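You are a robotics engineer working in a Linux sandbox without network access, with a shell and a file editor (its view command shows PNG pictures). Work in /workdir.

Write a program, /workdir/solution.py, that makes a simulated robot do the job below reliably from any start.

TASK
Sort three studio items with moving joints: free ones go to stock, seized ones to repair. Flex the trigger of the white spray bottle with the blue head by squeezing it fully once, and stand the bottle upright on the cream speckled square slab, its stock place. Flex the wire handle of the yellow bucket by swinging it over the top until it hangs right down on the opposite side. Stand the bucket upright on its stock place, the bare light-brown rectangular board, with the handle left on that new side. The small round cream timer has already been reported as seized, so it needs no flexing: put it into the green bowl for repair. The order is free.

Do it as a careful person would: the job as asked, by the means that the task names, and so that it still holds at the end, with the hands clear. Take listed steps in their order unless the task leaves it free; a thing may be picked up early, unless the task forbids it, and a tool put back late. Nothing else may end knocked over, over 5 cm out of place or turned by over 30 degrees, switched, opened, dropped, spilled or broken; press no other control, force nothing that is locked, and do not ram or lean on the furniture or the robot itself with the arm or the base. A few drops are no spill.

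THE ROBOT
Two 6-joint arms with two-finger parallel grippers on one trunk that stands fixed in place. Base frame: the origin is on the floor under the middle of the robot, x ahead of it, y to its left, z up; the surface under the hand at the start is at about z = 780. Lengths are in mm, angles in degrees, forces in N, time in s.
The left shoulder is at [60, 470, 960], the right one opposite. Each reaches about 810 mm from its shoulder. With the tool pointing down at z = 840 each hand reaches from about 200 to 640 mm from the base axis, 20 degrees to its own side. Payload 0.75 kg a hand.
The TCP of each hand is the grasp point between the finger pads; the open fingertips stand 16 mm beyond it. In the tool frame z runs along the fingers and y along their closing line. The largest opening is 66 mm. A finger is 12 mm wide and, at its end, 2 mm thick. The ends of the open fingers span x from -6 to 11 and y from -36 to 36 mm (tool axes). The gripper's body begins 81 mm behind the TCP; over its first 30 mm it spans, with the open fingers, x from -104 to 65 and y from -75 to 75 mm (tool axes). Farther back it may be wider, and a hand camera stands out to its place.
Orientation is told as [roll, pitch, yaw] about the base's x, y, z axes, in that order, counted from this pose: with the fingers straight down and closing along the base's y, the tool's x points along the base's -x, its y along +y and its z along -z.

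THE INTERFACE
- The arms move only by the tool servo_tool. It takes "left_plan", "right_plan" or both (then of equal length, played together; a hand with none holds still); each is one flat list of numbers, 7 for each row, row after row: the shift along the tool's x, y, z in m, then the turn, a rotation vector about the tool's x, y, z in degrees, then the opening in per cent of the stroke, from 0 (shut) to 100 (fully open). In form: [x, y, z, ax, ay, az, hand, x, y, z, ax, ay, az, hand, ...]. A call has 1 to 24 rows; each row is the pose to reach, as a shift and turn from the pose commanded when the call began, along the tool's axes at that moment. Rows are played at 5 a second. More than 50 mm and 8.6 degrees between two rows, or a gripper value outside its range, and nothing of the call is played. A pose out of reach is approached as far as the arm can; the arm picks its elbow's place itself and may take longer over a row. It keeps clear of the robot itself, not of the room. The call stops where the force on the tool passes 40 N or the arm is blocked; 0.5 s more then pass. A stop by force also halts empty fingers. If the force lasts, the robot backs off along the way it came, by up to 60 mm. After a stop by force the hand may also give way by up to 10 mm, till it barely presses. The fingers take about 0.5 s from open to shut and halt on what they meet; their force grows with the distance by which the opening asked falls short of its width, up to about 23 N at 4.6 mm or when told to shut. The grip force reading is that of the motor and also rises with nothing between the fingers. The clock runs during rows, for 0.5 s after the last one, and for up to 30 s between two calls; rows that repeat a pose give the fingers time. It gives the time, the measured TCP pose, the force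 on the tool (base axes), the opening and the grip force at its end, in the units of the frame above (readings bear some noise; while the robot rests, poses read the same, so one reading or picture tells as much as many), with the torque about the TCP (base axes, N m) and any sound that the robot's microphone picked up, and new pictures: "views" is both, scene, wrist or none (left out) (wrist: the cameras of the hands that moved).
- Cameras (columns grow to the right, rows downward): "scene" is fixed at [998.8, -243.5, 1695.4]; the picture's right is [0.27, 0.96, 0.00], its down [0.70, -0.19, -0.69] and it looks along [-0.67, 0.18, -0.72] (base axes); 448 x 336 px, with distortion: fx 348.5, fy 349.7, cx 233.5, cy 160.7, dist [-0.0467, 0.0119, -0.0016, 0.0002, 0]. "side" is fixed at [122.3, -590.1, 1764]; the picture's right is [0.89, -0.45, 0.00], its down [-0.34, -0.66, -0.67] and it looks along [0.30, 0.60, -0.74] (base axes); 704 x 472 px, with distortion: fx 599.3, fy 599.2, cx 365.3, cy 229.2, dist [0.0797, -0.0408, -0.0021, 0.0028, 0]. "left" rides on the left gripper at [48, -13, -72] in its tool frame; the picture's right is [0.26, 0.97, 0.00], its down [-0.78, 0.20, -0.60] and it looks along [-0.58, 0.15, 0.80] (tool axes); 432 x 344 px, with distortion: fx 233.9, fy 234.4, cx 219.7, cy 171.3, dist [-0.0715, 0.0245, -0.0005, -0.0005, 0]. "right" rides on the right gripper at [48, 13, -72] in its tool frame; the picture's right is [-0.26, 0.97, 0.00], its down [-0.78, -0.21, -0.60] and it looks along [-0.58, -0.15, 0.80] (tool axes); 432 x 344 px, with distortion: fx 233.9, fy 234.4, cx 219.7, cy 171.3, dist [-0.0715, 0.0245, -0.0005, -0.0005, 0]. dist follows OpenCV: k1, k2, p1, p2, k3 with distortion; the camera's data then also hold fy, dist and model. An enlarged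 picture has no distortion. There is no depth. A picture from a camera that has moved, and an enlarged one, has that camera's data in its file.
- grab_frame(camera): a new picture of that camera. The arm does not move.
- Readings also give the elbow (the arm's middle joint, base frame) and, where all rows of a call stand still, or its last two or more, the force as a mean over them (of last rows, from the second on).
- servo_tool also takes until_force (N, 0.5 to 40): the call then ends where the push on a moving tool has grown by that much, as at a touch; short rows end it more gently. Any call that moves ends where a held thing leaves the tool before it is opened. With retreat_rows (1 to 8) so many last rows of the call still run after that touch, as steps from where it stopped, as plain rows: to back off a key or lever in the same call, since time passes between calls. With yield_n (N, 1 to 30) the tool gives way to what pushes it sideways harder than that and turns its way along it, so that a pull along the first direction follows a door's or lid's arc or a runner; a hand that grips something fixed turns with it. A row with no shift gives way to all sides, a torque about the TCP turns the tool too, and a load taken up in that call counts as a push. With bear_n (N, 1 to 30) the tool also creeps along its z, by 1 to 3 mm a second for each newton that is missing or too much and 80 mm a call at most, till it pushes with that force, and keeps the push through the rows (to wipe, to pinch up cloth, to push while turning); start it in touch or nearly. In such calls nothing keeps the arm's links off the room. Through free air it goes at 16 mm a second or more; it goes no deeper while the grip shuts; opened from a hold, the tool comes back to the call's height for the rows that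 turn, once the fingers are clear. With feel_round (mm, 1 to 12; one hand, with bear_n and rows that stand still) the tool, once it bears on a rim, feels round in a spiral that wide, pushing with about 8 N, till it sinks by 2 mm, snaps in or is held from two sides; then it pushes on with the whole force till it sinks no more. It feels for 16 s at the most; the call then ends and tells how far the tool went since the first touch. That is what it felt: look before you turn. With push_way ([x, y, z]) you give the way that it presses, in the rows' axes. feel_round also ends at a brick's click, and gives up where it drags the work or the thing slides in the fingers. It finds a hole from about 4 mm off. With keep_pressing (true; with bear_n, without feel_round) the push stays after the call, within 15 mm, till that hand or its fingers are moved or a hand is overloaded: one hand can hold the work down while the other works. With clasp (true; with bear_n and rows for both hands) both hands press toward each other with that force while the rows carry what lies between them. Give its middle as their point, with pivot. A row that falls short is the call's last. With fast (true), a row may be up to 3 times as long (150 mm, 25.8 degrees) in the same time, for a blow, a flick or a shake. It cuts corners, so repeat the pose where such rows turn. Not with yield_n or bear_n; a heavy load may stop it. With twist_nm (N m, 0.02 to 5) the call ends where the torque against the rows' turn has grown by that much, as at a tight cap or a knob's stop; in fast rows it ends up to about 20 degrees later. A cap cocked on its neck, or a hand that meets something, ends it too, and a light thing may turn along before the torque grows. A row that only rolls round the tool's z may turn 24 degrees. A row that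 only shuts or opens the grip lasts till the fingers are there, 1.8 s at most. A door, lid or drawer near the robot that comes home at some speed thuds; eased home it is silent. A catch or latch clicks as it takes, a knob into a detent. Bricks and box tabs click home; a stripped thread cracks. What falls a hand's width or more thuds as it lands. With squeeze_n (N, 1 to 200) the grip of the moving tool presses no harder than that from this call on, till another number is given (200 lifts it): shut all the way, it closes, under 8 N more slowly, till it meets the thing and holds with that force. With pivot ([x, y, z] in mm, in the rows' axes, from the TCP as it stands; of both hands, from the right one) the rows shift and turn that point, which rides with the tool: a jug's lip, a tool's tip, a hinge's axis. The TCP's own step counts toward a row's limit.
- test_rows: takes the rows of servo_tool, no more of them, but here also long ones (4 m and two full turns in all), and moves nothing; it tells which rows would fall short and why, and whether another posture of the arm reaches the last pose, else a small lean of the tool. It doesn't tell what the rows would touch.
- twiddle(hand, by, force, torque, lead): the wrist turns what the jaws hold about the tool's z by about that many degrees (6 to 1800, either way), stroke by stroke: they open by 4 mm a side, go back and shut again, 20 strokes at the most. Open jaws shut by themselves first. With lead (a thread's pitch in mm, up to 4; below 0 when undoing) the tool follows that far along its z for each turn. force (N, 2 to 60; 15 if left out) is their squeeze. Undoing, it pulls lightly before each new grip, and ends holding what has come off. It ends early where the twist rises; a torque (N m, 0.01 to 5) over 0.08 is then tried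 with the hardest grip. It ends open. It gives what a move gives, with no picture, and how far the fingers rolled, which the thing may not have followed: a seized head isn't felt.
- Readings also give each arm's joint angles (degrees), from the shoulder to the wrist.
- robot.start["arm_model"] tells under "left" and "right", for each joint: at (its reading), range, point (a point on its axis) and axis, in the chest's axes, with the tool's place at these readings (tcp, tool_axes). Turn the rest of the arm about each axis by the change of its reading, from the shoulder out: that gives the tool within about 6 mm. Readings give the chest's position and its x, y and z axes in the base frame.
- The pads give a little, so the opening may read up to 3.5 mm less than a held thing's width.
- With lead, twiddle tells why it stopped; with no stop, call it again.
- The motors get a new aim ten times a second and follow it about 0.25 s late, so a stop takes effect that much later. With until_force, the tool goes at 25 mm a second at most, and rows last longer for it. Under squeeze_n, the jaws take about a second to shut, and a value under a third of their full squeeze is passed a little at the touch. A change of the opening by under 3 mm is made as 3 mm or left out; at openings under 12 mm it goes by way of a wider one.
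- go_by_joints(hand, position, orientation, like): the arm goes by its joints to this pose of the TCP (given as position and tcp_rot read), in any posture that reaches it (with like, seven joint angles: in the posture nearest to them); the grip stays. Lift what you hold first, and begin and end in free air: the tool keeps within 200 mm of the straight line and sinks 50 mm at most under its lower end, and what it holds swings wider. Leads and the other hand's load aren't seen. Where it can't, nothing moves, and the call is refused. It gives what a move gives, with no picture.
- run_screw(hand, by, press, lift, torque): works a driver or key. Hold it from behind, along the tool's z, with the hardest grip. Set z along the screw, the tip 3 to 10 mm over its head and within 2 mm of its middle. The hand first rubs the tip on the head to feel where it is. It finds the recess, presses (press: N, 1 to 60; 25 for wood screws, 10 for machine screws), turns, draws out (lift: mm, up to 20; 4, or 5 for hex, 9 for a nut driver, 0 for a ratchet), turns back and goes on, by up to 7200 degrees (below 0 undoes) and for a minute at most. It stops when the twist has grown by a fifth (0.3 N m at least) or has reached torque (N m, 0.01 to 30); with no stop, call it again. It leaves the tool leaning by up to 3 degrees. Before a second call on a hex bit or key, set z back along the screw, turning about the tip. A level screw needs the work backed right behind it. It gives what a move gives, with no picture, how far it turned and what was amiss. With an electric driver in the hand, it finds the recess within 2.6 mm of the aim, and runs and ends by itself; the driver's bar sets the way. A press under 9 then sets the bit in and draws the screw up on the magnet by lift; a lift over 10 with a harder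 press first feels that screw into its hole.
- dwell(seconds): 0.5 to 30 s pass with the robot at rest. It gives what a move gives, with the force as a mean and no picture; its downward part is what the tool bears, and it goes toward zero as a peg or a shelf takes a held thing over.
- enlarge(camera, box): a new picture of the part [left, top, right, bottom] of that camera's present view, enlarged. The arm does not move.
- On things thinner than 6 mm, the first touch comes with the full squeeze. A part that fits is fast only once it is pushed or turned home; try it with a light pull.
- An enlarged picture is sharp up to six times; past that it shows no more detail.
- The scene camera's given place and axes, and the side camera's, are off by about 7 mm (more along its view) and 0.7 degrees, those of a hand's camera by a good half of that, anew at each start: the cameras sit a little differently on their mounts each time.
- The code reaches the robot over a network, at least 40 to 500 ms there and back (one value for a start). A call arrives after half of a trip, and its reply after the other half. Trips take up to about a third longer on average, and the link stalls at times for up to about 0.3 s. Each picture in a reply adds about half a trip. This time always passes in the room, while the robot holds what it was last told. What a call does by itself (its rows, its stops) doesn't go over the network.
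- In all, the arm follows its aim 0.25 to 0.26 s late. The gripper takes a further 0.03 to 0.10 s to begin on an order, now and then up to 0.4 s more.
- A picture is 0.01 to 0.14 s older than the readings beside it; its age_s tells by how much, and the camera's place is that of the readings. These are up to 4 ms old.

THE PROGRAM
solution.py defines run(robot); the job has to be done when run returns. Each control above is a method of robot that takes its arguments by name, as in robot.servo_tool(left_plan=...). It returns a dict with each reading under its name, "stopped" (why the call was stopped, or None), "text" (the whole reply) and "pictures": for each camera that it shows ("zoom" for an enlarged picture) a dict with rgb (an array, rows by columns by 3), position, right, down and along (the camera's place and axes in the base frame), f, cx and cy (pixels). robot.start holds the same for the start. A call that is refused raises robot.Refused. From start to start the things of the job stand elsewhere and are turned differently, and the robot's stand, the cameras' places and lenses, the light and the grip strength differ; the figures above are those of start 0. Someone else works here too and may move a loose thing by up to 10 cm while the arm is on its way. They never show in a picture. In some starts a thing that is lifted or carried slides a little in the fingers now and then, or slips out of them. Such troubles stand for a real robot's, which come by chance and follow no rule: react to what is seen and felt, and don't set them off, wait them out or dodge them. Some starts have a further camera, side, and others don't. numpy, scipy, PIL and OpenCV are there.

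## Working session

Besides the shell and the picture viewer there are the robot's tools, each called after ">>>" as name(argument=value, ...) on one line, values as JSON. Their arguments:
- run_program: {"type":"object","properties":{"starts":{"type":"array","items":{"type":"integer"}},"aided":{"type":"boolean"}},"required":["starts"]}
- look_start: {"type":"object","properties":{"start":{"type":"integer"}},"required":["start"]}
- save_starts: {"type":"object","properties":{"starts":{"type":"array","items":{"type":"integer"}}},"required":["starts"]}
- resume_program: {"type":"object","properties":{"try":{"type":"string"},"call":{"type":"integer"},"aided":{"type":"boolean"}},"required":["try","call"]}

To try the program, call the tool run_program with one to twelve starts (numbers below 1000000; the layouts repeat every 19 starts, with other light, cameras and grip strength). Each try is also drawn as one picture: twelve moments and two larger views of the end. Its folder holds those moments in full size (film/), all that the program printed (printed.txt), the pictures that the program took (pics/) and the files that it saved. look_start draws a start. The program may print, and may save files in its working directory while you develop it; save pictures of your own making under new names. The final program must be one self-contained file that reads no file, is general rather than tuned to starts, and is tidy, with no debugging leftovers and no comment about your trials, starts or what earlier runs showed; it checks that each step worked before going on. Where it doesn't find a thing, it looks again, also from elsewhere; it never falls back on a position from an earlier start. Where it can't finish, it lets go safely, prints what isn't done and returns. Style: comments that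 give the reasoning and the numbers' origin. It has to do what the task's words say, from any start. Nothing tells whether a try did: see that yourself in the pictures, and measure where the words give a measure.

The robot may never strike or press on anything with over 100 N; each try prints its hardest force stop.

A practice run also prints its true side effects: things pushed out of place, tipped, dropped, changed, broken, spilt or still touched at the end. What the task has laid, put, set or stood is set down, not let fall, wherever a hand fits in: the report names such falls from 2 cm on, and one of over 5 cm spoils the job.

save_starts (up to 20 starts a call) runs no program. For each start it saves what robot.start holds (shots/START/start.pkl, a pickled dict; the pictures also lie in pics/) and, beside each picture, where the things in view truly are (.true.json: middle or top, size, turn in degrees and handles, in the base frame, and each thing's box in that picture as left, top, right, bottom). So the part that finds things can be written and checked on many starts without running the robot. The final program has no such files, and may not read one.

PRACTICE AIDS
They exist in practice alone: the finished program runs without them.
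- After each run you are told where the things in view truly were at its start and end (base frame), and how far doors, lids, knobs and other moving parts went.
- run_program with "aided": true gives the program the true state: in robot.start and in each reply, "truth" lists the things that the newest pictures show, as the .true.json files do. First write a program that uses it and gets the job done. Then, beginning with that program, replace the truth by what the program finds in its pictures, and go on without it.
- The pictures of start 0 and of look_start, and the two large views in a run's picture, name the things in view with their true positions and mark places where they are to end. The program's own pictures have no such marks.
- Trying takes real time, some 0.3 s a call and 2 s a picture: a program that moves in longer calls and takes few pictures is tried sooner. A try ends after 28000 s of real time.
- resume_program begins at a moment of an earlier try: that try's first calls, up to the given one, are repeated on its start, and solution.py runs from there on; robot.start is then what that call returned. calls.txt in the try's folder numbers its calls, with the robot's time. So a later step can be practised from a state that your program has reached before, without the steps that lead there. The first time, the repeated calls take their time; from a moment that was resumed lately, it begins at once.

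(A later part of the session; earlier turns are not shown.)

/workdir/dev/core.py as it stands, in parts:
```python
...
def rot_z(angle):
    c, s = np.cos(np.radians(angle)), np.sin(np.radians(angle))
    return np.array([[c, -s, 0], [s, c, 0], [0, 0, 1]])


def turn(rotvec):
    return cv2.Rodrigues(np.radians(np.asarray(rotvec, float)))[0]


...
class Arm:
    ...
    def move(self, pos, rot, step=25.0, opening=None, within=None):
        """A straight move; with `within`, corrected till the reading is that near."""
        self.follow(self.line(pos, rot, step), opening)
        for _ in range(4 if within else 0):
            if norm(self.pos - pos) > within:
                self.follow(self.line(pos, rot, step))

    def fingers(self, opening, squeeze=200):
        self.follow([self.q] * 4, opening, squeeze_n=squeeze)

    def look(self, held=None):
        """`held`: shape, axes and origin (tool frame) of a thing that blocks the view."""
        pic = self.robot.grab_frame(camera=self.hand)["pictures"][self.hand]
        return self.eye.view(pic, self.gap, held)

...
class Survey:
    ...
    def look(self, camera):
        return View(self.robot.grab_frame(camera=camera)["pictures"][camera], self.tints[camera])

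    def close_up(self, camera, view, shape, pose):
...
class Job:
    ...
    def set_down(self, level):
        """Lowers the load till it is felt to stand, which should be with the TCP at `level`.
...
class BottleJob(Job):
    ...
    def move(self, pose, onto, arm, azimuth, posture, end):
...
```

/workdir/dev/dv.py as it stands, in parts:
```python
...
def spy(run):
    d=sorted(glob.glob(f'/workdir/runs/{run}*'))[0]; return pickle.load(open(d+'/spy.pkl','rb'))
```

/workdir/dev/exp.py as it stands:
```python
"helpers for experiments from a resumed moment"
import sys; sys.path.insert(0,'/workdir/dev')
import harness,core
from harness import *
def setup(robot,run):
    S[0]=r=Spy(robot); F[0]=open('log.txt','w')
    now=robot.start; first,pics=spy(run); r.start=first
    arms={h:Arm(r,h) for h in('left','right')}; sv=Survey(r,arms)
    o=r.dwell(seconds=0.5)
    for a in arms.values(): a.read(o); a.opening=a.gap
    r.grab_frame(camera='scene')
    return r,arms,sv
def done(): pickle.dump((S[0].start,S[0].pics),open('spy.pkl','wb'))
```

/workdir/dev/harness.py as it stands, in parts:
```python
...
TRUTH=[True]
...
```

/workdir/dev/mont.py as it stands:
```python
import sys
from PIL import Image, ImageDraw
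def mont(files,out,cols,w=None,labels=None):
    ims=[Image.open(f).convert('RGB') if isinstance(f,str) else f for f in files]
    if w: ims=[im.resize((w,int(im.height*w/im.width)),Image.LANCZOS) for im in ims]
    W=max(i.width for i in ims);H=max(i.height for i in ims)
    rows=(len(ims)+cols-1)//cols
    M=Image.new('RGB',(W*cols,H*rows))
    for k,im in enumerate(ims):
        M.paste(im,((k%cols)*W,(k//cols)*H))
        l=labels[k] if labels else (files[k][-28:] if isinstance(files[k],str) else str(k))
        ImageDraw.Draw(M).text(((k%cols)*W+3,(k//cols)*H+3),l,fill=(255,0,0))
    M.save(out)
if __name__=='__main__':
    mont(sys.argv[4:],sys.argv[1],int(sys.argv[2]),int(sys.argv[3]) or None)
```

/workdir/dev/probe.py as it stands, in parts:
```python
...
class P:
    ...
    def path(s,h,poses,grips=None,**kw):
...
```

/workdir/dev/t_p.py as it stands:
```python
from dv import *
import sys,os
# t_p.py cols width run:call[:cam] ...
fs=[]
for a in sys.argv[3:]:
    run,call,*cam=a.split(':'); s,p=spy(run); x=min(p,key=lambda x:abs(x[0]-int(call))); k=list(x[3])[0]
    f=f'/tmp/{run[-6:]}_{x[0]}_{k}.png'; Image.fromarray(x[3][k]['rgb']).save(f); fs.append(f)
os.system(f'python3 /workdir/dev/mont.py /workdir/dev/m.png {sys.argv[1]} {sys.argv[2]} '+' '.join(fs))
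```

```bash
cd /workdir/runs; f(){ grep -v "  track\|sight\|follow\|confirm\|TRUE handle" $1/log.txt | awk -v a=$2 -v b=$3 '$1>=a && $1<=b' | cut -c1-${4:-170}; }; f 043_start314 125 165; echo; f 043_start316 125 335 | grep -v travel; echo; f 043_start320 200 351 | grep -v travel
```

```text
129 148s travel left p [389.5  27.4 941.7] q [ 74.  40.  89.  87. -76. -52.] gap 43.6 grip 0.1 F [-5.5 16.1  5.2]
135 153s close_in bottle err [-1.2 -1.6 -0.1]
138 158s fingers left (0,) {} p [514.9  33.7 927.6] q [ 60.  47.  79.  76. -62. -56.] gap 28.1 grip 19.6 F [-3.2  3.3  3.3]
141 161s picked ('bottle', 30.0, np.float64(26.264225240344217)) p [515.1  34.8 952.2] q [ 59.  44.  79.  78. -61. -60.] gap 28.1 grip 20.3 F [  1.7  -1.5 -12.7]
142 161s   TRUE bottle [519.  60. 907. -90.   0.]
143 161s   grip [-0.5  0.2 -0.5] [-0.   1.1 -0.4]
146 166s   TRUE bottle [518. 133. 907. -89.   1.]
146 166s   grip [-0.  -2.2  1.3] [-0.   0.8  0. ]
148 168s   TRUE bottle [520. 205. 909. -89.   1.]
148 168s   grip [-0.1 -2.   1.3] [0.  0.8 0.1]
150 171s   TRUE bottle [524. 279. 909. -89.   1.]
150 171s   grip [-0.1 -1.9  1.1] [-0.   0.8  0.1]
154 176s STOP stopped in row 8 (left hand): the force on the tool changed by as much as was asked; the commanded pose now li
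155 178s set_down level 936.9 p [522.7 254.3 935.7] q [ 39.  25. 123.  45. -60. -26.] gap 27.8 grip 19.8 F [ 7.3 -6.9 -8.8]
156 178s   TRUE bottle [524. 280. 893. -89.   2.]
157 180s fingers left (44.0,) {} p [522.6 254.5 938.9] q [ 39.  24. 123.  45. -60. -26.] gap 43.8 grip 0.0 F [ 4.5 -3.4 -6.1]
158 180s   TRUE slab [535. 265. 785.  91.   0.]
158 180s   TRUE bottle [ 516.  274.  892. -125.    0.]
161 193s travel left p [ 296.4  470.2 1160.6] q [ -1. -20.  91.   1. 109.  -1.] gap 43.8 grip 0.0 F [-1.  -1.4 -6.1]

129 183s close_in bottle err [-0.6 -0.1 -1. ]
131 188s fingers left (0,) {} p [516.1  18.1 927.5] q [ 59.  47.  78.  71. -58. -55.] gap 28.8 grip 22.6 F [-10.5  16.2   5.1]
134 192s picked ('bottle', 30.0, np.float64(24.847411040107318)) p [515.5  19.2 951.1] q [ 59.  44.  79.  73. -57. -58.] gap 28.8 grip 23.6 F [  1.   -4.6 -13.1]
135 192s   TRUE bottle [526.  41. 906. -95.   0.]
136 192s   grip [-0.3  1.6 -0.2] [0.  0.8 0.2]
138 196s   TRUE bottle [518. 112. 904. -91.   2.]
138 196s   grip [-0.2 -0.6  2.4] [-0.   1.1 -0.1]
140 199s   TRUE bottle [508. 184. 903. -86.   1.]
140 199s   grip [-0.1 -1.   2.6] [ 0.   0.9 -0. ]
142 203s   TRUE bottle [498. 258. 906. -80.   2.]
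142 203s   grip [-0.1 -0.8  2.6] [-0.   1.  -0.1]
144 206s   TRUE bottle [492. 328. 905. -75.   2.]
144 206s   grip [ 0.1 -1.1  2.8] [ 0.   0.8 -0.2]
148 213s STOP stopped in row 7 (left hand): the force on the tool changed by as much as was asked; the commanded pose now li
149 214s set_down level 936.6 p [491.4 303.8 939.1] q [ 42.  24. 127.  62. -72. -28.] gap 28.2 grip 23.5 F [ 0.3 -1.9 -8.3]
150 214s   TRUE bottle [492. 328. 893. -75.   2.]
151 217s fingers left (44.0,) {} p [491.4 303.9 939.3] q [ 42.  24. 127.  62. -72. -28.] gap 44.1 grip 0.1 F [ 2.3 -1.6 -6.6]
152 217s   TRUE bottle [496. 328. 892. -75.   0.]
166 233s PRINT done: spray bottle flexed and on the slab
176 254s match_handle -1 0.0 [0.85, -6.0, -93.0]
176 254s plan ('right', (array([ 430.3, -244.6,  780.7,   -6. ]), 1, -15, -35, 'board', -20))
187 267s close_in bucket err [ 1.2  0.1 -0.1]
198 282s   TRUE bucket [ 429. -243.  912.  -88.    0.]
199 284s fingers right (30.0,) {} p [ 312.7 -251.4 1102. ] q [ 73. -10. 115. -64.  88.  10.] gap 30.0 grip 0.1 F [ 1.7  1.6 -8.1]
226 315s fingers right (0,) {} p [ 430.2 -238.4 1171.5] q [  15.   -8.   94.   47.   63. -102.] gap 17.1 grip 22.4 F [-3.3  0.6  2. ]
229 318s picked ('handle', 18.0, np.float64(31.297627198685632)) p [ 430.8 -239.  1202.4] q [ 15.  -7.  87.  45.  67. -96.] gap 17.1 grip 23.3 F [-12.9  -2.1 -13.9]
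230 318s   TRUE bucket [ 429. -236.  944.  -86.    2.]
238 334s   TRUE bucket [ 340.   41.  955. -104.    4.]
253 334s hanging None
255 350s STOP stopped in row 16 (right hand): the force on the tool changed by as much as was asked; the commanded pose now 
256 352s set_down level 1178.6 p [ 344.3   19.4 1173.8] q [ 65.   9.  74. -22.  44. -12.] gap 16.5 grip 23.2 F [2.6 5.2 1.5]
257 352s   TRUE bucket [ 338.   38.  927. -104.    4.]
258 354s fingers right (30.0,) {} p [ 344.4   19.4 1174.4] q [ 65.   9.  74. -22.  44. -12.] gap 30.6 grip 0.2 F [-1.5 -2.5 -4.2]
259 354s   TRUE bucket [ 341.   40.  919. -105.    0.]
272 370s   TRUE bucket [ 337.   41.  919. -105.    0.]
274 373s   TRUE bucket [ 331.   42.  919. -105.    0.]
282 388s   TRUE bucket [ 333.   41.  919. -106.    0.]
295 388s match_handle 1 -27.53221077246316 [0.27, -60.53, 93.0]
297 388s match_handle 1 -27.53221077246316 [0.84, -15.53, 93.0]
297 388s rim_plan left (array([ 74.8,  13.9,  50.6,  -6.2, 112. , -33.3]), array([328.9,  38.1, 787.8, -15.5])) ('board', 0)
307 412s close_in bucket err [-0.8 -2.5  0.3]
314 423s fingers left (0,) {} p [209.1  45.5 996.3] q [ 74.  13.  85.  -8.  74. -29.] gap 14.7 grip 23.0 F [  4.6 -13.8  -0.8]
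315 423s   TRUE bucket [ 338.   37.  920. -108.    0.]
315 423s PRINT bucket handle swung over and bucket on the board: the fingers missed the rim; looking again
316 426s fingers left (28.7,) {} p [208.6  45.7 996.5] q [ 74.  13.  86.  -8.  74. -29.] gap 28.5 grip 0.1 F [  4.  -13.8   0.6]
333 433s match_handle 1 -15.53221077246316 [0.29, -60.53, 93.0]
335 433s match_handle 1 -15.53221077246316 [0.83, -15.53, 93.0]
335 433s PRINT done: bucket handle swung over and bucket on the board

200 258s match_handle -1 0.0 [0.9, 0.0, -93.0]
200 258s plan ('right', (array([ 477.6, -227.4,  779.3,    0. ]), 1, -15, -35, 'board', -30))
209 268s close_in bucket err [0.3 0.6 0.6]
220 281s   TRUE bucket [ 480. -242.  912.  -89.    0.]
221 284s fingers right (30.0,) {} p [ 363.8 -230.6 1101. ] q [ 66.  -6. 112. -67.  76.   4.] gap 30.1 grip 0.2 F [ 1.1  3.1 -7.2]
249 312s fingers right (0,) {} p [ 476.4 -236.9 1173.7] q [  14.   -2.   87.   45.   59. -102.] gap 17.5 grip 32.9 F [ 0.   2.4 -1.7]
250 312s   TRUE bucket [ 478. -240.  913.  -88.    0.]
251 314s picked ('handle', 18.0, np.float64(32.70455310893135)) p [ 477.4 -237.2 1204.4] q [ 14.  -1.  80.  42.  64. -97.] gap 17.5 grip 33.1 F [-13.8  -3.8 -14.3]
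252 314s   TRUE bucket [ 480. -240.  944.  -88.    1.]
258 327s   TRUE bucket [ 413.   20.  948. -119.    3.]
262 327s   TRUE bucket [ 413.   20.  950. -119.    3.]
269 327s   TRUE bucket [ 413.   20.  952. -119.    3.]
273 327s hanging [18.9  4.9  0.   2.8 -0.6  0. ]
277 342s   TRUE bucket [ 397.   24.  948. -118.    0.]
285 342s   TRUE bucket [ 397.   26.  948. -118.    0.]
292 342s hanging [-0.8  5.8  0.   0.7  0.1  0. ]
294 356s STOP stopped in row 14 (right hand): the force on the tool changed by as much as was asked; the commanded pose now 
295 357s set_down level 1180.9 p [ 390.5   29.9 1178.1] q [ 65.  22.  54. -33.  59.  -6.] gap 17.1 grip 33.3 F [ -3.8  -9.3 -10.5]
296 357s   TRUE bucket [ 397.   23.  921. -119.    1.]
297 359s fingers right (30.0,) {} p [ 390.2   29.8 1179.2] q [ 65.  22.  54. -33.  59.  -6.] gap 30.1 grip 0.1 F [-2.2 -5.3 -5.4]
298 359s   TRUE bucket [ 398.   24.  919. -119.    0.]
343 392s match_handle 1 -29.74938306732399 [0, 0, 0]
345 392s match_handle 1 -29.74938306732399 [0.43, -53.75, 93.0]
348 412s match_handle 1 -29.74938306732399 [0.84, -26.75, 93.0]
351 422s PRINT done: bucket handle swung over and bucket on the board
```

```bash
cd /workdir; cat > solution.py <<'E'
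import sys; sys.path.insert(0,'/workdir/dev')
from exp import *
def run(robot):
    r,arms,sv=setup(robot,'043_start314'); harness.TRUTH[0]=False
    a=arms['left']; a.opening=0
    job=BottleJob(arms,sv); job.arm=a
    def show(tag):
        r.grab_frame(camera='side'); t=r.th['water sprayer']; s=r.th['kiln shelf']; print(tag,a.pos,a.gap,t['centre'],t['yaw'],t.get('tilt'),'slab',s['centre'],s['yaw'],s.get('tilt'))
    show('start'); level=a.pos[2]
    v=sv.look('side'); sv.close_up('side',v,SLAB,vec(527,269,780,4))
    for k in range(5):
        a.fingers(44); show('open')
        if k==0: sv.close_up('side',v,SLAB,vec(527,269,780,4))
        if r.th['water sprayer'].get('tilt')>20: break
        a.fingers(0); a.move(a.pos+14*UP,a.rot,step=8); job.set_down(level); show('  down')
    done()
E
```

```text
(no output)
```

>>> resume_program(try="043_start314", call=155, aided=true)

```text
start 314: the program ran to its end; ended at 232 s after 51 calls; force stops 0; side effects: mister is still touched; picture: runs/044_start314/film.png
truly, at the start (base frame, mm): kitchen timer middle [373.0, 285.0, 797.0], turned 162.0 degrees; scrap bowl middle [339.0, 500.0, 806.0], turned -101.0 degrees; reclaim bucket handle middle [297.0, -240.0, 1018.0], turned to 93.0 degrees (shut 93.0, open -93.0); trigger of the water sprayer middle [520.0, 92.0, 939.0], turned to -0.0 degrees (shut 0.0, open 22.0); water sprayer middle [520.0, 63.0, 882.0], turned -90.0 degrees; kiln shelf middle [527.0, 269.0, 785.0], turned 94.0 degrees; reclaim bucket middle [430.0, -240.0, 912.0], turned -90.0 degrees; spare board middle [350.0, 20.0, 783.0], turned -90.0 degrees; dial middle [373.0, 285.0, 828.0], turned to 0.0 degrees (shut 0.0, open 355.0); pat of clay middle [553.0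, -496.0, 800.0], turned -2.0 degrees; pat of clay middle [553.0, -400.0, 800.0], turned -90.0 degrees
truly, at the end (base frame, mm): kitchen timer middle [336.0, 501.0, 804.0], turned -163.0 degrees; scrap bowl middle [339.0, 500.0, 806.0], turned -101.0 degrees; reclaim bucket handle middle [297.0, -240.0, 1018.0], turned to 93.0 degrees (shut 93.0, open -93.0); trigger of the water sprayer middle [510.0, 301.0, 949.0], turned to -0.0 degrees (shut 0.0, open 22.0); water sprayer middle [517.0, 270.0, 893.0], turned -76.0 degrees; kiln shelf middle [527.0, 269.0, 785.0], turned 94.0 degrees; reclaim bucket middle [430.0, -240.0, 912.0], turned -90.0 degrees; spare board middle [350.0, 20.0, 783.0], turned -90.0 degrees; paper pattern middle [670.0, 290.0, 781.0], its own corners [[541.0, 327.0, 780.0], [618.0, 169.0, 780.0], [789.0, 252.0, 786.0], [727.0, 380.0, 787.0]], 100% lying open; clay scrap middle [629.0, 425.0, 783.0], turned -90.0 degrees; sgraffito tool middle [723.0, 174.0, 794.0], turned -80.0 degrees; pencil middle [722.0, 201.0, 784.0], turned -33.0 degrees; clay scrap middle [658.0, 445.0, 792.0], turned -87.0 degrees; clay scrap middle [697.0, 408.0, 783.0], turned -90.0 degrees; clay scrap middle [670.0, 447.0, 783.0], turned -90.0 degrees; steel stylus middle [767.0, 289.0, 782.0], turned -77.0 degrees
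truly, parts that move: reclaim bucket handle turns from 93 (shut) to -93 (open) degrees: 93 at the start, 93 to 93 on the way, 93 at the end; trigger of the water sprayer turns from 0 (shut) to 22 (open) degrees: -0 at the start, -0 to 22 on the way, -0 at the end; dial turns from 0 (shut) to 355 (open) degrees: 0 at the start, 0 to 0 on the way, 0 at the end
start [522.5 254.5 935.7] 27.8 [524.0, 280.0, 893.0] -89.0 2 slab [527.0, 269.0, 785.0] 94.0 0
open [522.6 254.9 936.1] 44.0 [521.0, 290.0, 895.0] -78.0 4 slab [527.0, 269.0, 785.0] 94.0 0
  down [523.6 254.9 935.3] 27.7 [521.0, 280.0, 892.0] -78.0 1 slab [527.0, 269.0, 785.0] 94.0 0
open [523.8 254.9 935.7] 43.7 [522.0, 280.0, 892.0] -78.0 0 slab [527.0, 269.0, 785.0] 94.0 0
  down [524.  254.9 935.7] 27.9 [521.0, 280.0, 892.0] -77.0 0 slab [527.0, 269.0, 785.0] 94.0 0
open [524.3 254.9 936.1] 43.8 [521.0, 280.0, 892.0] -77.0 0 slab [527.0, 269.0, 785.0] 94.0 0
  down [524.8 253.1 936.1] 28.4 [522.0, 279.0, 892.0] -78.0 0 slab [527.0, 269.0, 785.0] 94.0 0
open [525.1 252.9 936.7] 44.4 [521.0, 278.0, 892.0] -78.0 0 slab [527.0, 269.0, 785.0] 94.0 0
  down [526.1 250.9 937. ] 28.6 [522.0, 276.0, 892.0] -78.0 0 slab [527.0, 269.0, 785.0] 94.0 0
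open [526.4 250.7 937.3] 43.6 [522.0, 276.0, 892.0] -78.0 0 slab [527.0, 269.0, 785.0] 94.0 0
  down [525.3 247.4 946.5] 27.7 [517.0, 270.0, 893.0] -76.0 2 slab [527.0, 269.0, 785.0] 94.0 0
```

```bash
cd /workdir/dev; python3 - <<'E'
from dv import *
import os
s,p=spy('044_start314')
n=[x[0] for x in p if x[1]=='enlarge']
os.system('python3 t_p.py 2 760 '+' '.join(f'044_start314:{k}' for k in n))
E
```

```text
(no output)
```

View /workdir/dev/m.png

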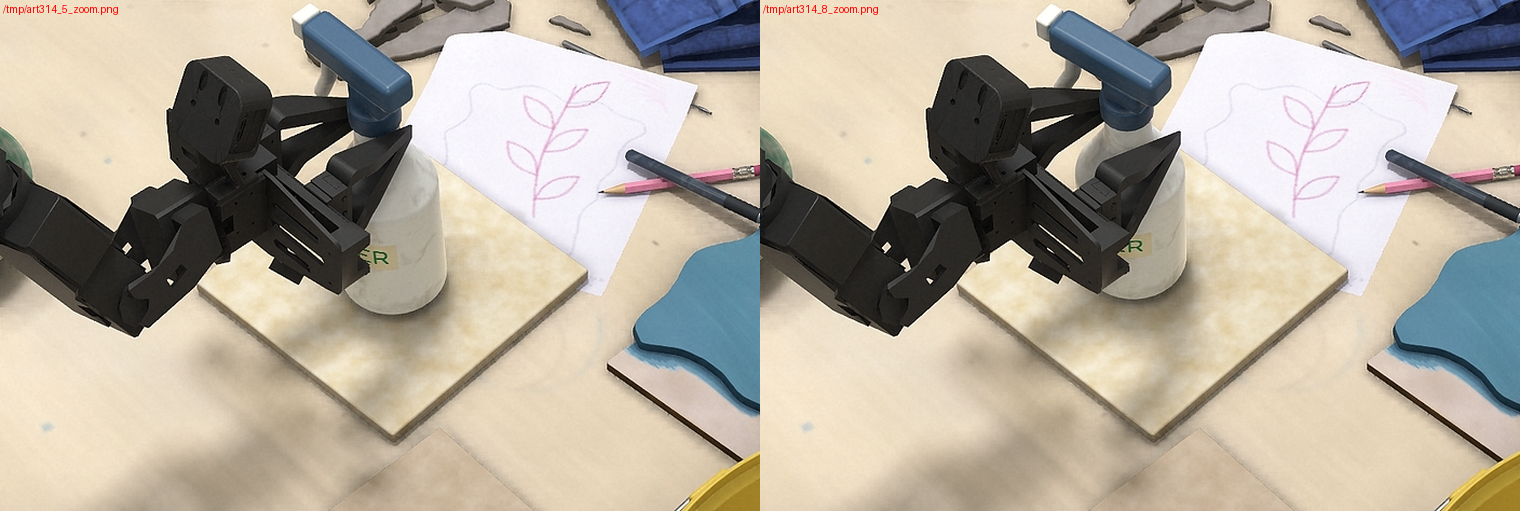

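```bash
cd /workdir; cat > dev/e_rel.py <<'E'
import sys; sys.path.insert(0,'/workdir/dev')
from exp import *
def go(robot,base,tilts,release):
    r,arms,sv=setup(robot,base); harness.TRUTH[0]=False
    a=arms['left']; a.opening=0
    job=BottleJob(arms,sv); job.arm=a
    def st():
        r.grab_frame(camera='side' if 'side' in sv.fixed else 'scene'); t=r.th['water sprayer']; s=r.th['kiln shelf']
        return vec(*(vec(*t['centre'])+rot_z(t['yaw'])[:,0]*13),t['yaw'],t.get('tilt')),vec(*s['centre'][:2],s['yaw'])
    R=a.rot; p0=a.pos; b0,_=st(); level=p0[2]
    for k,tl in enumerate([None]+tilts):
        if tl is not None:
            a.move(p0+np.r_[(b2-b0)[:2],0],R,step=8,within=2); a.fingers(0); a.move(a.pos+14*UP,R,step=8)
            a.move(a.pos,turn([*tl,0])@R,step=8); job.set_down(level)
        b,s=st(); release(a,job); r.dwell(seconds=1); b2,s2=st()
        print(tl,'tilt',b[4],'-> moved',(b2-b)[[0,1,3]],'tilt',b2[4],'slab',s2-s)
        if b2[4]>20: break
    done()
E
cat > solution.py <<'E'
import sys; sys.path.insert(0,'/workdir/dev')
from e_rel import *
def run(robot): go(robot,'043_start314',[(3,0),(-3,0),(0,3),(0,-3),(2,2),(-2,-2),(0,0)],lambda a,j:a.fingers(44))
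E
grep -n "set_down" runs/043_start3{07,18,20}/log.txt | cut -c1-100
```

```text
runs/043_start307/log.txt:31:60 53s set_down level 823.8 p [355.4 460.9 823.8] q [  3.   6. 133.  -3
runs/043_start307/log.txt:84:153 180s set_down level 939.4 p [539.5 328.7 939.3] q [ 27.  23. 128.  
runs/043_start307/log.txt:157:281 297s set_down level 1168.7 p [ 398.5   23.  1181.5] q [ 68.  25.  
runs/043_start318/log.txt:43:78 67s set_down level 823.3 p [350.8 313.3 828.8] q [ 27.  12. 123.   2
runs/043_start318/log.txt:98:181 199s set_down level 927.5 p [555.2 270.1 928.9] q [ 27.  25. 123.  
runs/043_start318/log.txt:190:322 341s set_down level 1037.4 p [ 270.9  -18.9 1038.2] q [ 74.  20.  
runs/043_start320/log.txt:31:67 70s set_down level 818.1 p [436.6 465.9 823. ] q [ -1.  19. 113.   4
runs/043_start320/log.txt:80:166 217s set_down level 928.0 p [520.5 297.5 934.1] q [ 37.  24. 126.  
runs/043_start320/log.txt:156:295 357s set_down level 1180.9 p [ 390.5   29.9 1178.1] q [ 65.  22.  
```

>>> resume_program(try="043_start314", call=155, aided=true)

```text
start 314: the program ran to its end; ended at 290 s after 96 calls; force stops 0; side effects: none; picture: runs/045_start314/film.png
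truly, at the start (base frame, mm): kitchen timer middle [373.0, 285.0, 797.0], turned 162.0 degrees; scrap bowl middle [339.0, 500.0, 806.0], turned -101.0 degrees; reclaim bucket handle middle [297.0, -240.0, 1018.0], turned to 93.0 degrees (shut 93.0, open -93.0); trigger of the water sprayer middle [520.0, 92.0, 939.0], turned to -0.0 degrees (shut 0.0, open 22.0); water sprayer middle [520.0, 63.0, 882.0], turned -90.0 degrees; kiln shelf middle [527.0, 269.0, 785.0], turned 94.0 degrees; reclaim bucket middle [430.0, -240.0, 912.0], turned -90.0 degrees; spare board middle [350.0, 20.0, 783.0], turned -90.0 degrees; dial middle [373.0, 285.0, 828.0], turned to 0.0 degrees (shut 0.0, open 355.0); pat of clay middle [553.0, -496.0, 800.0], turned -2.0 degrees; pat of clay middle [553.0, -400.0, 800.0], turned -90.0 degrees
truly, at the end (base frame, mm): kitchen timer middle [336.0, 501.0, 804.0], turned -163.0 degrees; scrap bowl middle [339.0, 500.0, 806.0], turned -101.0 degrees; reclaim bucket handle middle [297.0, -240.0, 1018.0], turned to 93.0 degrees (shut 93.0, open -93.0); trigger of the water sprayer middle [500.0, 317.0, 949.0], turned to -0.0 degrees (shut 0.0, open 22.0); water sprayer middle [497.0, 287.0, 892.0], turned -95.0 degrees; kiln shelf middle [526.0, 269.0, 785.0], turned 94.0 degrees; reclaim bucket middle [430.0, -240.0, 912.0], turned -90.0 degrees; spare board middle [350.0, 20.0, 783.0], turned -90.0 degrees; paper pattern middle [670.0, 290.0, 781.0], its own corners [[541.0, 327.0, 780.0], [618.0, 169.0, 780.0], [789.0, 252.0, 786.0], [727.0, 380.0, 787.0]], 100% lying open; clay scrap middle [629.0, 425.0, 783.0], turned -90.0 degrees; clay scrap middle [658.0, 445.0, 792.0], turned -87.0 degrees; sgraffito tool middle [723.0,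 174.0, 794.0], turned -80.0 degrees; pencil middle [722.0, 201.0, 784.0], turned -33.0 degrees; clay scrap middle [697.0, 408.0, 783.0], turned -90.0 degrees; dial middle [336.0, 501.0, 835.0], turned to 0.0 degrees (shut 0.0, open 355.0); clay scrap middle [730.0, 432.0, 789.0], turned -89.0 degrees
truly, parts that move: reclaim bucket handle turns from 93 (shut) to -93 (open) degrees: 93 at the start, 93 to 93 on the way, 93 at the end; trigger of the water sprayer turns from 0 (shut) to 22 (open) degrees: -0 at the start, -0 to -0 on the way, -0 at the end; dial turns from 0 (shut) to 355 (open) degrees: 0 at the start, 0 to 0 on the way, 0 at the end
None tilt 2.0 -> moved [-0.3 10.3 12. ] tilt 4.0 slab [0. 0. 0.]
(3, 0) tilt 5.0 -> moved [  5.4  -2.4 -16. ] tilt 0.0 slab [-1.  0.  0.]
(-3, 0) tilt 2.0 -> moved [-1. -3.  0.] tilt 0.0 slab [0. 0. 0.]
(0, 3) tilt 3.0 -> moved [-22.3  12.7 -29. ] tilt 8.0 slab [0. 0. 0.]
(0, -3) tilt 4.0 -> moved [8. 2. 0.] tilt 0.0 slab [0. 0. 0.]
(2, 2) tilt 2.0 -> moved [-3.  1.  0.] tilt 0.0 slab [0. 0. 0.]
(-2, -2) tilt 4.0 -> moved [ 1.3 -9.2  6. ] tilt 4.0 slab [0. 0. 0.]
(0, 0) tilt 1.0 -> moved [ 0. -2.  0.] tilt 0.0 slab [0. 0. 0.]
```

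```bash
cd /workdir; cat > solution.py <<'E'
import sys; sys.path.insert(0,'/workdir/dev')
from e_rel import *
def run(robot): go(robot,'043_start307',[(3,0),(-3,0),(0,3),(0,-3),(2,2),(-2,-2),(3,-3),(-3,3),(0,5),(0,-5)],lambda a,j:a.fingers(44))
E
```

```text
(no output)
```

>>> resume_program(try="043_start307", call=153, aided=true)

```text
start 307: the program ran to its end; ended at 346 s after 137 calls; force stops 0; side effects: none; picture: runs/046_start307/film.png
truly, at the start (base frame, mm): kitchen timer middle [402.0, 219.0, 797.0], turned 73.0 degrees; scrap bowl middle [354.0, 460.0, 806.0], turned 117.0 degrees; reclaim bucket handle middle [347.0, -240.0, 1018.0], turned to 93.0 degrees (shut 93.0, open -93.0); trigger of the water sprayer middle [570.0, 92.0, 939.0], turned to -0.0 degrees (shut 0.0, open 22.0); water sprayer middle [570.0, 63.0, 882.0], turned -90.0 degrees; kiln shelf middle [553.0, 335.0, 785.0], turned -97.0 degrees; reclaim bucket middle [480.0, -240.0, 912.0], turned -90.0 degrees; spare board middle [400.0, 20.0, 783.0], turned -90.0 degrees; dial middle [402.0, 219.0, 828.0], turned to 0.0 degrees (shut 0.0, open 355.0)
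truly, at the end (base frame, mm): kitchen timer middle [355.0, 461.0, 804.0], turned 109.0 degrees; scrap bowl middle [354.0, 460.0, 806.0], turned 117.0 degrees; reclaim bucket handle middle [347.0, -240.0, 1018.0], turned to 93.0 degrees (shut 93.0, open -93.0); trigger of the water sprayer middle [564.0, 380.0, 949.0], turned to -0.0 degrees (shut 0.0, open 22.0); water sprayer middle [556.0, 351.0, 892.0], turned -105.0 degrees; kiln shelf middle [557.0, 338.0, 785.0], turned -94.0 degrees; reclaim bucket middle [480.0, -240.0, 912.0], turned -90.0 degrees; spare board middle [400.0, 20.0, 783.0], turned -90.0 degrees; clay scrap middle [679.0, 425.0, 783.0], turned -90.0 degrees; dial middle [355.0, 461.0, 835.0], turned to 0.0 degrees (shut 0.0, open 355.0); paper pattern middle [720.0, 289.0, 781.0], its own corners [[591.0, 326.0, 780.0], [668.0, 168.0, 780.0], [839.0, 251.0, 786.0], [777.0, 379.0, 787.0]], 100% lying open; clay scrap middle [708.0, 445.0, 792.0], turned -87.0 degrees; clay scrap middle [747.0, 408.0, 783.0], turned -90.0 degrees; clay scrap middle [748.0, 451.0, 790.0], turned -90.0 degrees; clay scrap middle [748.0, 447.0, 783.0], turned -90.0 degrees; clay scrap middle [780.0, 432.0, 789.0], turned -89.0 degrees
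truly, parts that move: reclaim bucket handle turns from 93 (shut) to -93 (open) degrees: 93 at the start, 93 to 93 on the way, 93 at the end; trigger of the water sprayer turns from 0 (shut) to 22 (open) degrees: -0 at the start, -0 to 22 on the way, -0 at the end; dial turns from 0 (shut) to 355 (open) degrees: 0 at the start, 0 to 0 on the way, 0 at the end
None tilt 1.0 -> moved [2. 0. 0.] tilt 0.0 slab [0. 0. 0.]
(3, 0) tilt 2.0 -> moved [1. 7. 0.] tilt 0.0 slab [0. 0. 0.]
(-3, 0) tilt 2.0 -> moved [ 1. -4.  0.] tilt 0.0 slab [0. 0. 0.]
(0, 3) tilt 1.0 -> moved [-2. -1.  0.] tilt 0.0 slab [0. 0. 0.]
(0, -3) tilt 2.0 -> moved [ 3.7 -2.   3. ] tilt 0.0 slab [1. 0. 1.]
(2, 2) tilt 2.0 -> moved [-2.  2.  0.] tilt 0.0 slab [0. 0. 0.]
(-2, -2) tilt 3.0 -> moved [ 3. -3.  0.] tilt 0.0 slab [-1.  0.  0.]
(3, -3) tilt 4.0 -> moved [3. 1. 0.] tilt 0.0 slab [ 1. -2. -1.]
(-3, 3) tilt 4.0 -> moved [-1.8 -7.   1. ] tilt 4.0 slab [4. 5. 2.]
(0, 5) tilt 4.0 -> moved [-8.9  0.2 -4. ] tilt 0.0 slab [0. 0. 0.]
(0, -5) tilt 5.0 -> moved [ 9. -1.  0.] tilt 0.0 slab [0. 0. 0.]
```

```bash
cd /workdir/dev; python3 - <<'E'
from dv import *
s,p=spy('043_start316')
print([(x[0],x[1],x[2].get('camera')) for x in p if 236<x[0]<256 or 305<x[0]<318])
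E
awk '$1>=236 && $1<=254' ../runs/043_start316/log.txt | cut -c1-160;  awk '$1>=298 && $1<=316' ../runs/043_start316/log.txt | cut -c1-160; python3 t_p.py 3 520 043_start316:251 043_start316:253 043_start316:239 043_start316:307 043_start316:315 043_start316:241
```

```text
[(238, 'grab_frame', 'side'), (239, 'enlarge', 'side'), (240, 'grab_frame', 'scene'), (241, 'enlarge', 'scene'), (242, 'grab_frame', 'scene'), (243, 'enlarge', 'scene'), (244, 'enlarge', 'scene'), (245, 'enlarge', 'scene'), (246, 'grab_frame', 'side'), (247, 'enlarge', 'side'), (248, 'enlarge', 'side'), (249, 'enlarge', 'side'), (250, 'grab_frame', 'side'), (251, 'enlarge', 'side'), (252, 'grab_frame', 'scene'), (253, 'enlarge', 'scene'), (307, 'grab_frame', 'left'), (308, 'grab_frame', 'side'), (309, 'enlarge', 'side'), (315, 'grab_frame', 'left'), (317, 'grab_frame', 'left')]
238 334s   TRUE bucket [ 340.   41.  955. -104.    4.]
245 334s   sight scene board 0.57 [338.8  11.2 781.4   0.2] err [-11.2  -8.8]
249 334s   sight side board 0.28 [357.7  70.3 781.4  -0. ] err [ 7.7 50.3]
249 334s confirm board True
253 334s hanging None
298 402s travel left p [ 185.7   78.2 1167. ] q [ 75.  14.  51.  -6. 112. -33.] gap 66.0 grip 0.1 F [ -5.7  21.5 -18.4]
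299 402s   track bucket True [332.4  33.1 774.1 -15.5   1.3   2.5  -0. ] sup 0.64
302 406s   track bucket True [332.7  20.8 765.1 -15.5   2.    2.6  -0. ] sup 0.55
305 410s   track bucket True [332.7   8.7 760.2 -15.2   3.    2.7  -0.1] sup 0.61
307 412s   track bucket True [333.9  11.6 760.5 -15.    3.3   2.7   0.4] sup 0.61
307 412s close_in bucket err [-0.8 -2.5  0.3]
309 412s confirm board True
314 423s fingers left (0,) {} p [209.1  45.5 996.3] q [ 74.  13.  85.  -8.  74. -29.] gap 14.7 grip 23.0 F [  4.6 -13.8  -0.8]
315 423s   TRUE bucket [ 338.   37.  920. -108.    0.]
315 423s PRINT bucket handle swung over and bucket on the board: the fingers missed the rim; looking again
316 426s fingers left (28.7,) {} p [208.6  45.7 996.5] q [ 74.  13.  86.  -8.  74. -29.] gap 28.5 grip 0.1 F [  4.  -13.8   0.6]
```

View /workdir/dev/m.png

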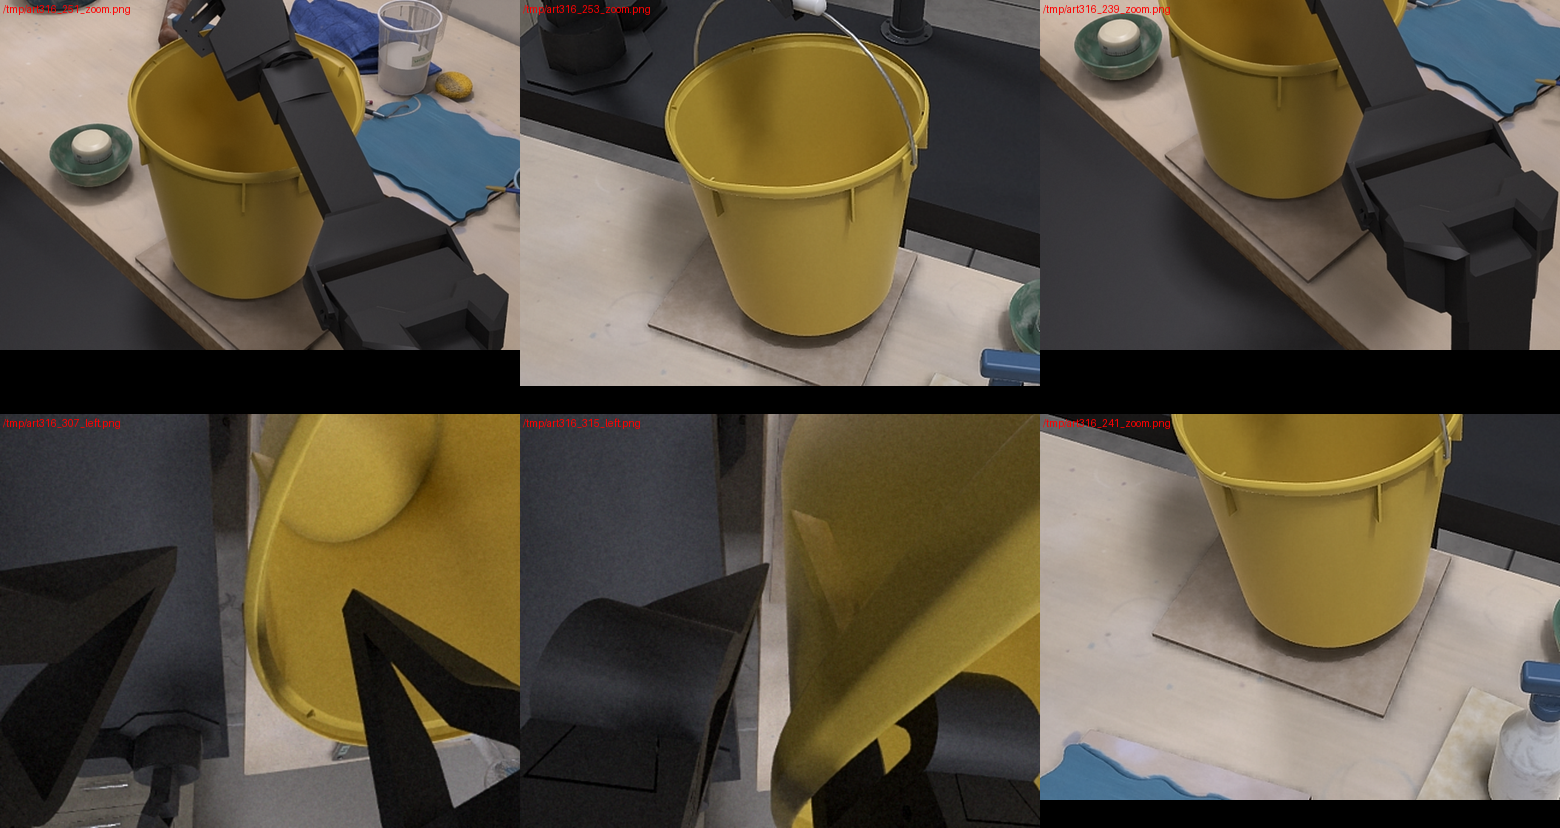

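```bash
cd /workdir; ls; ls dev; wc -l dev/parts/*.py; ls -d tries/* 2>/dev/null | tail -20
```

```text
dev
pics
runs
shots
solution.py
start0
__pycache__
build.sh
cam.py
col.py
col2.py
core.py
dv.py
e_rel.py
ed.py
exp.py
fallback_v1.py
harness.py
joint.py
kin.py
lab.py
lda.py
m.png
m1.png
m2.png
m_bucket.py
m_fing.py
m_fing2.py
m_timer.py
meas.py
mont.py
p_bucket.py
parts
probe.py
stub.py
summ.py
sysid.py
t_eye.py
t_first.py
t_hold.py
t_hold2.py
t_p.py
t_plan.py
t_play.py
t_reach.py
t_reach2.py
t_roll.py
t_search.py
t_x.py
t_zoom.py
v_board.py
v_fing.py
v_maps.py
v_raw.py
    9 dev/parts/00_head.py
   99 dev/parts/10_geom.py
   99 dev/parts/20_shapes.py
  270 dev/parts/30_vision.py
   99 dev/parts/40_track.py
  206 dev/parts/50_arm.py
  146 dev/parts/60_survey.py
  123 dev/parts/70_job.py
   86 dev/parts/72_timer.py
  195 dev/parts/74_bottle.py
  327 dev/parts/76_bucket.py
   31 dev/parts/90_run.py
 1690 total
```

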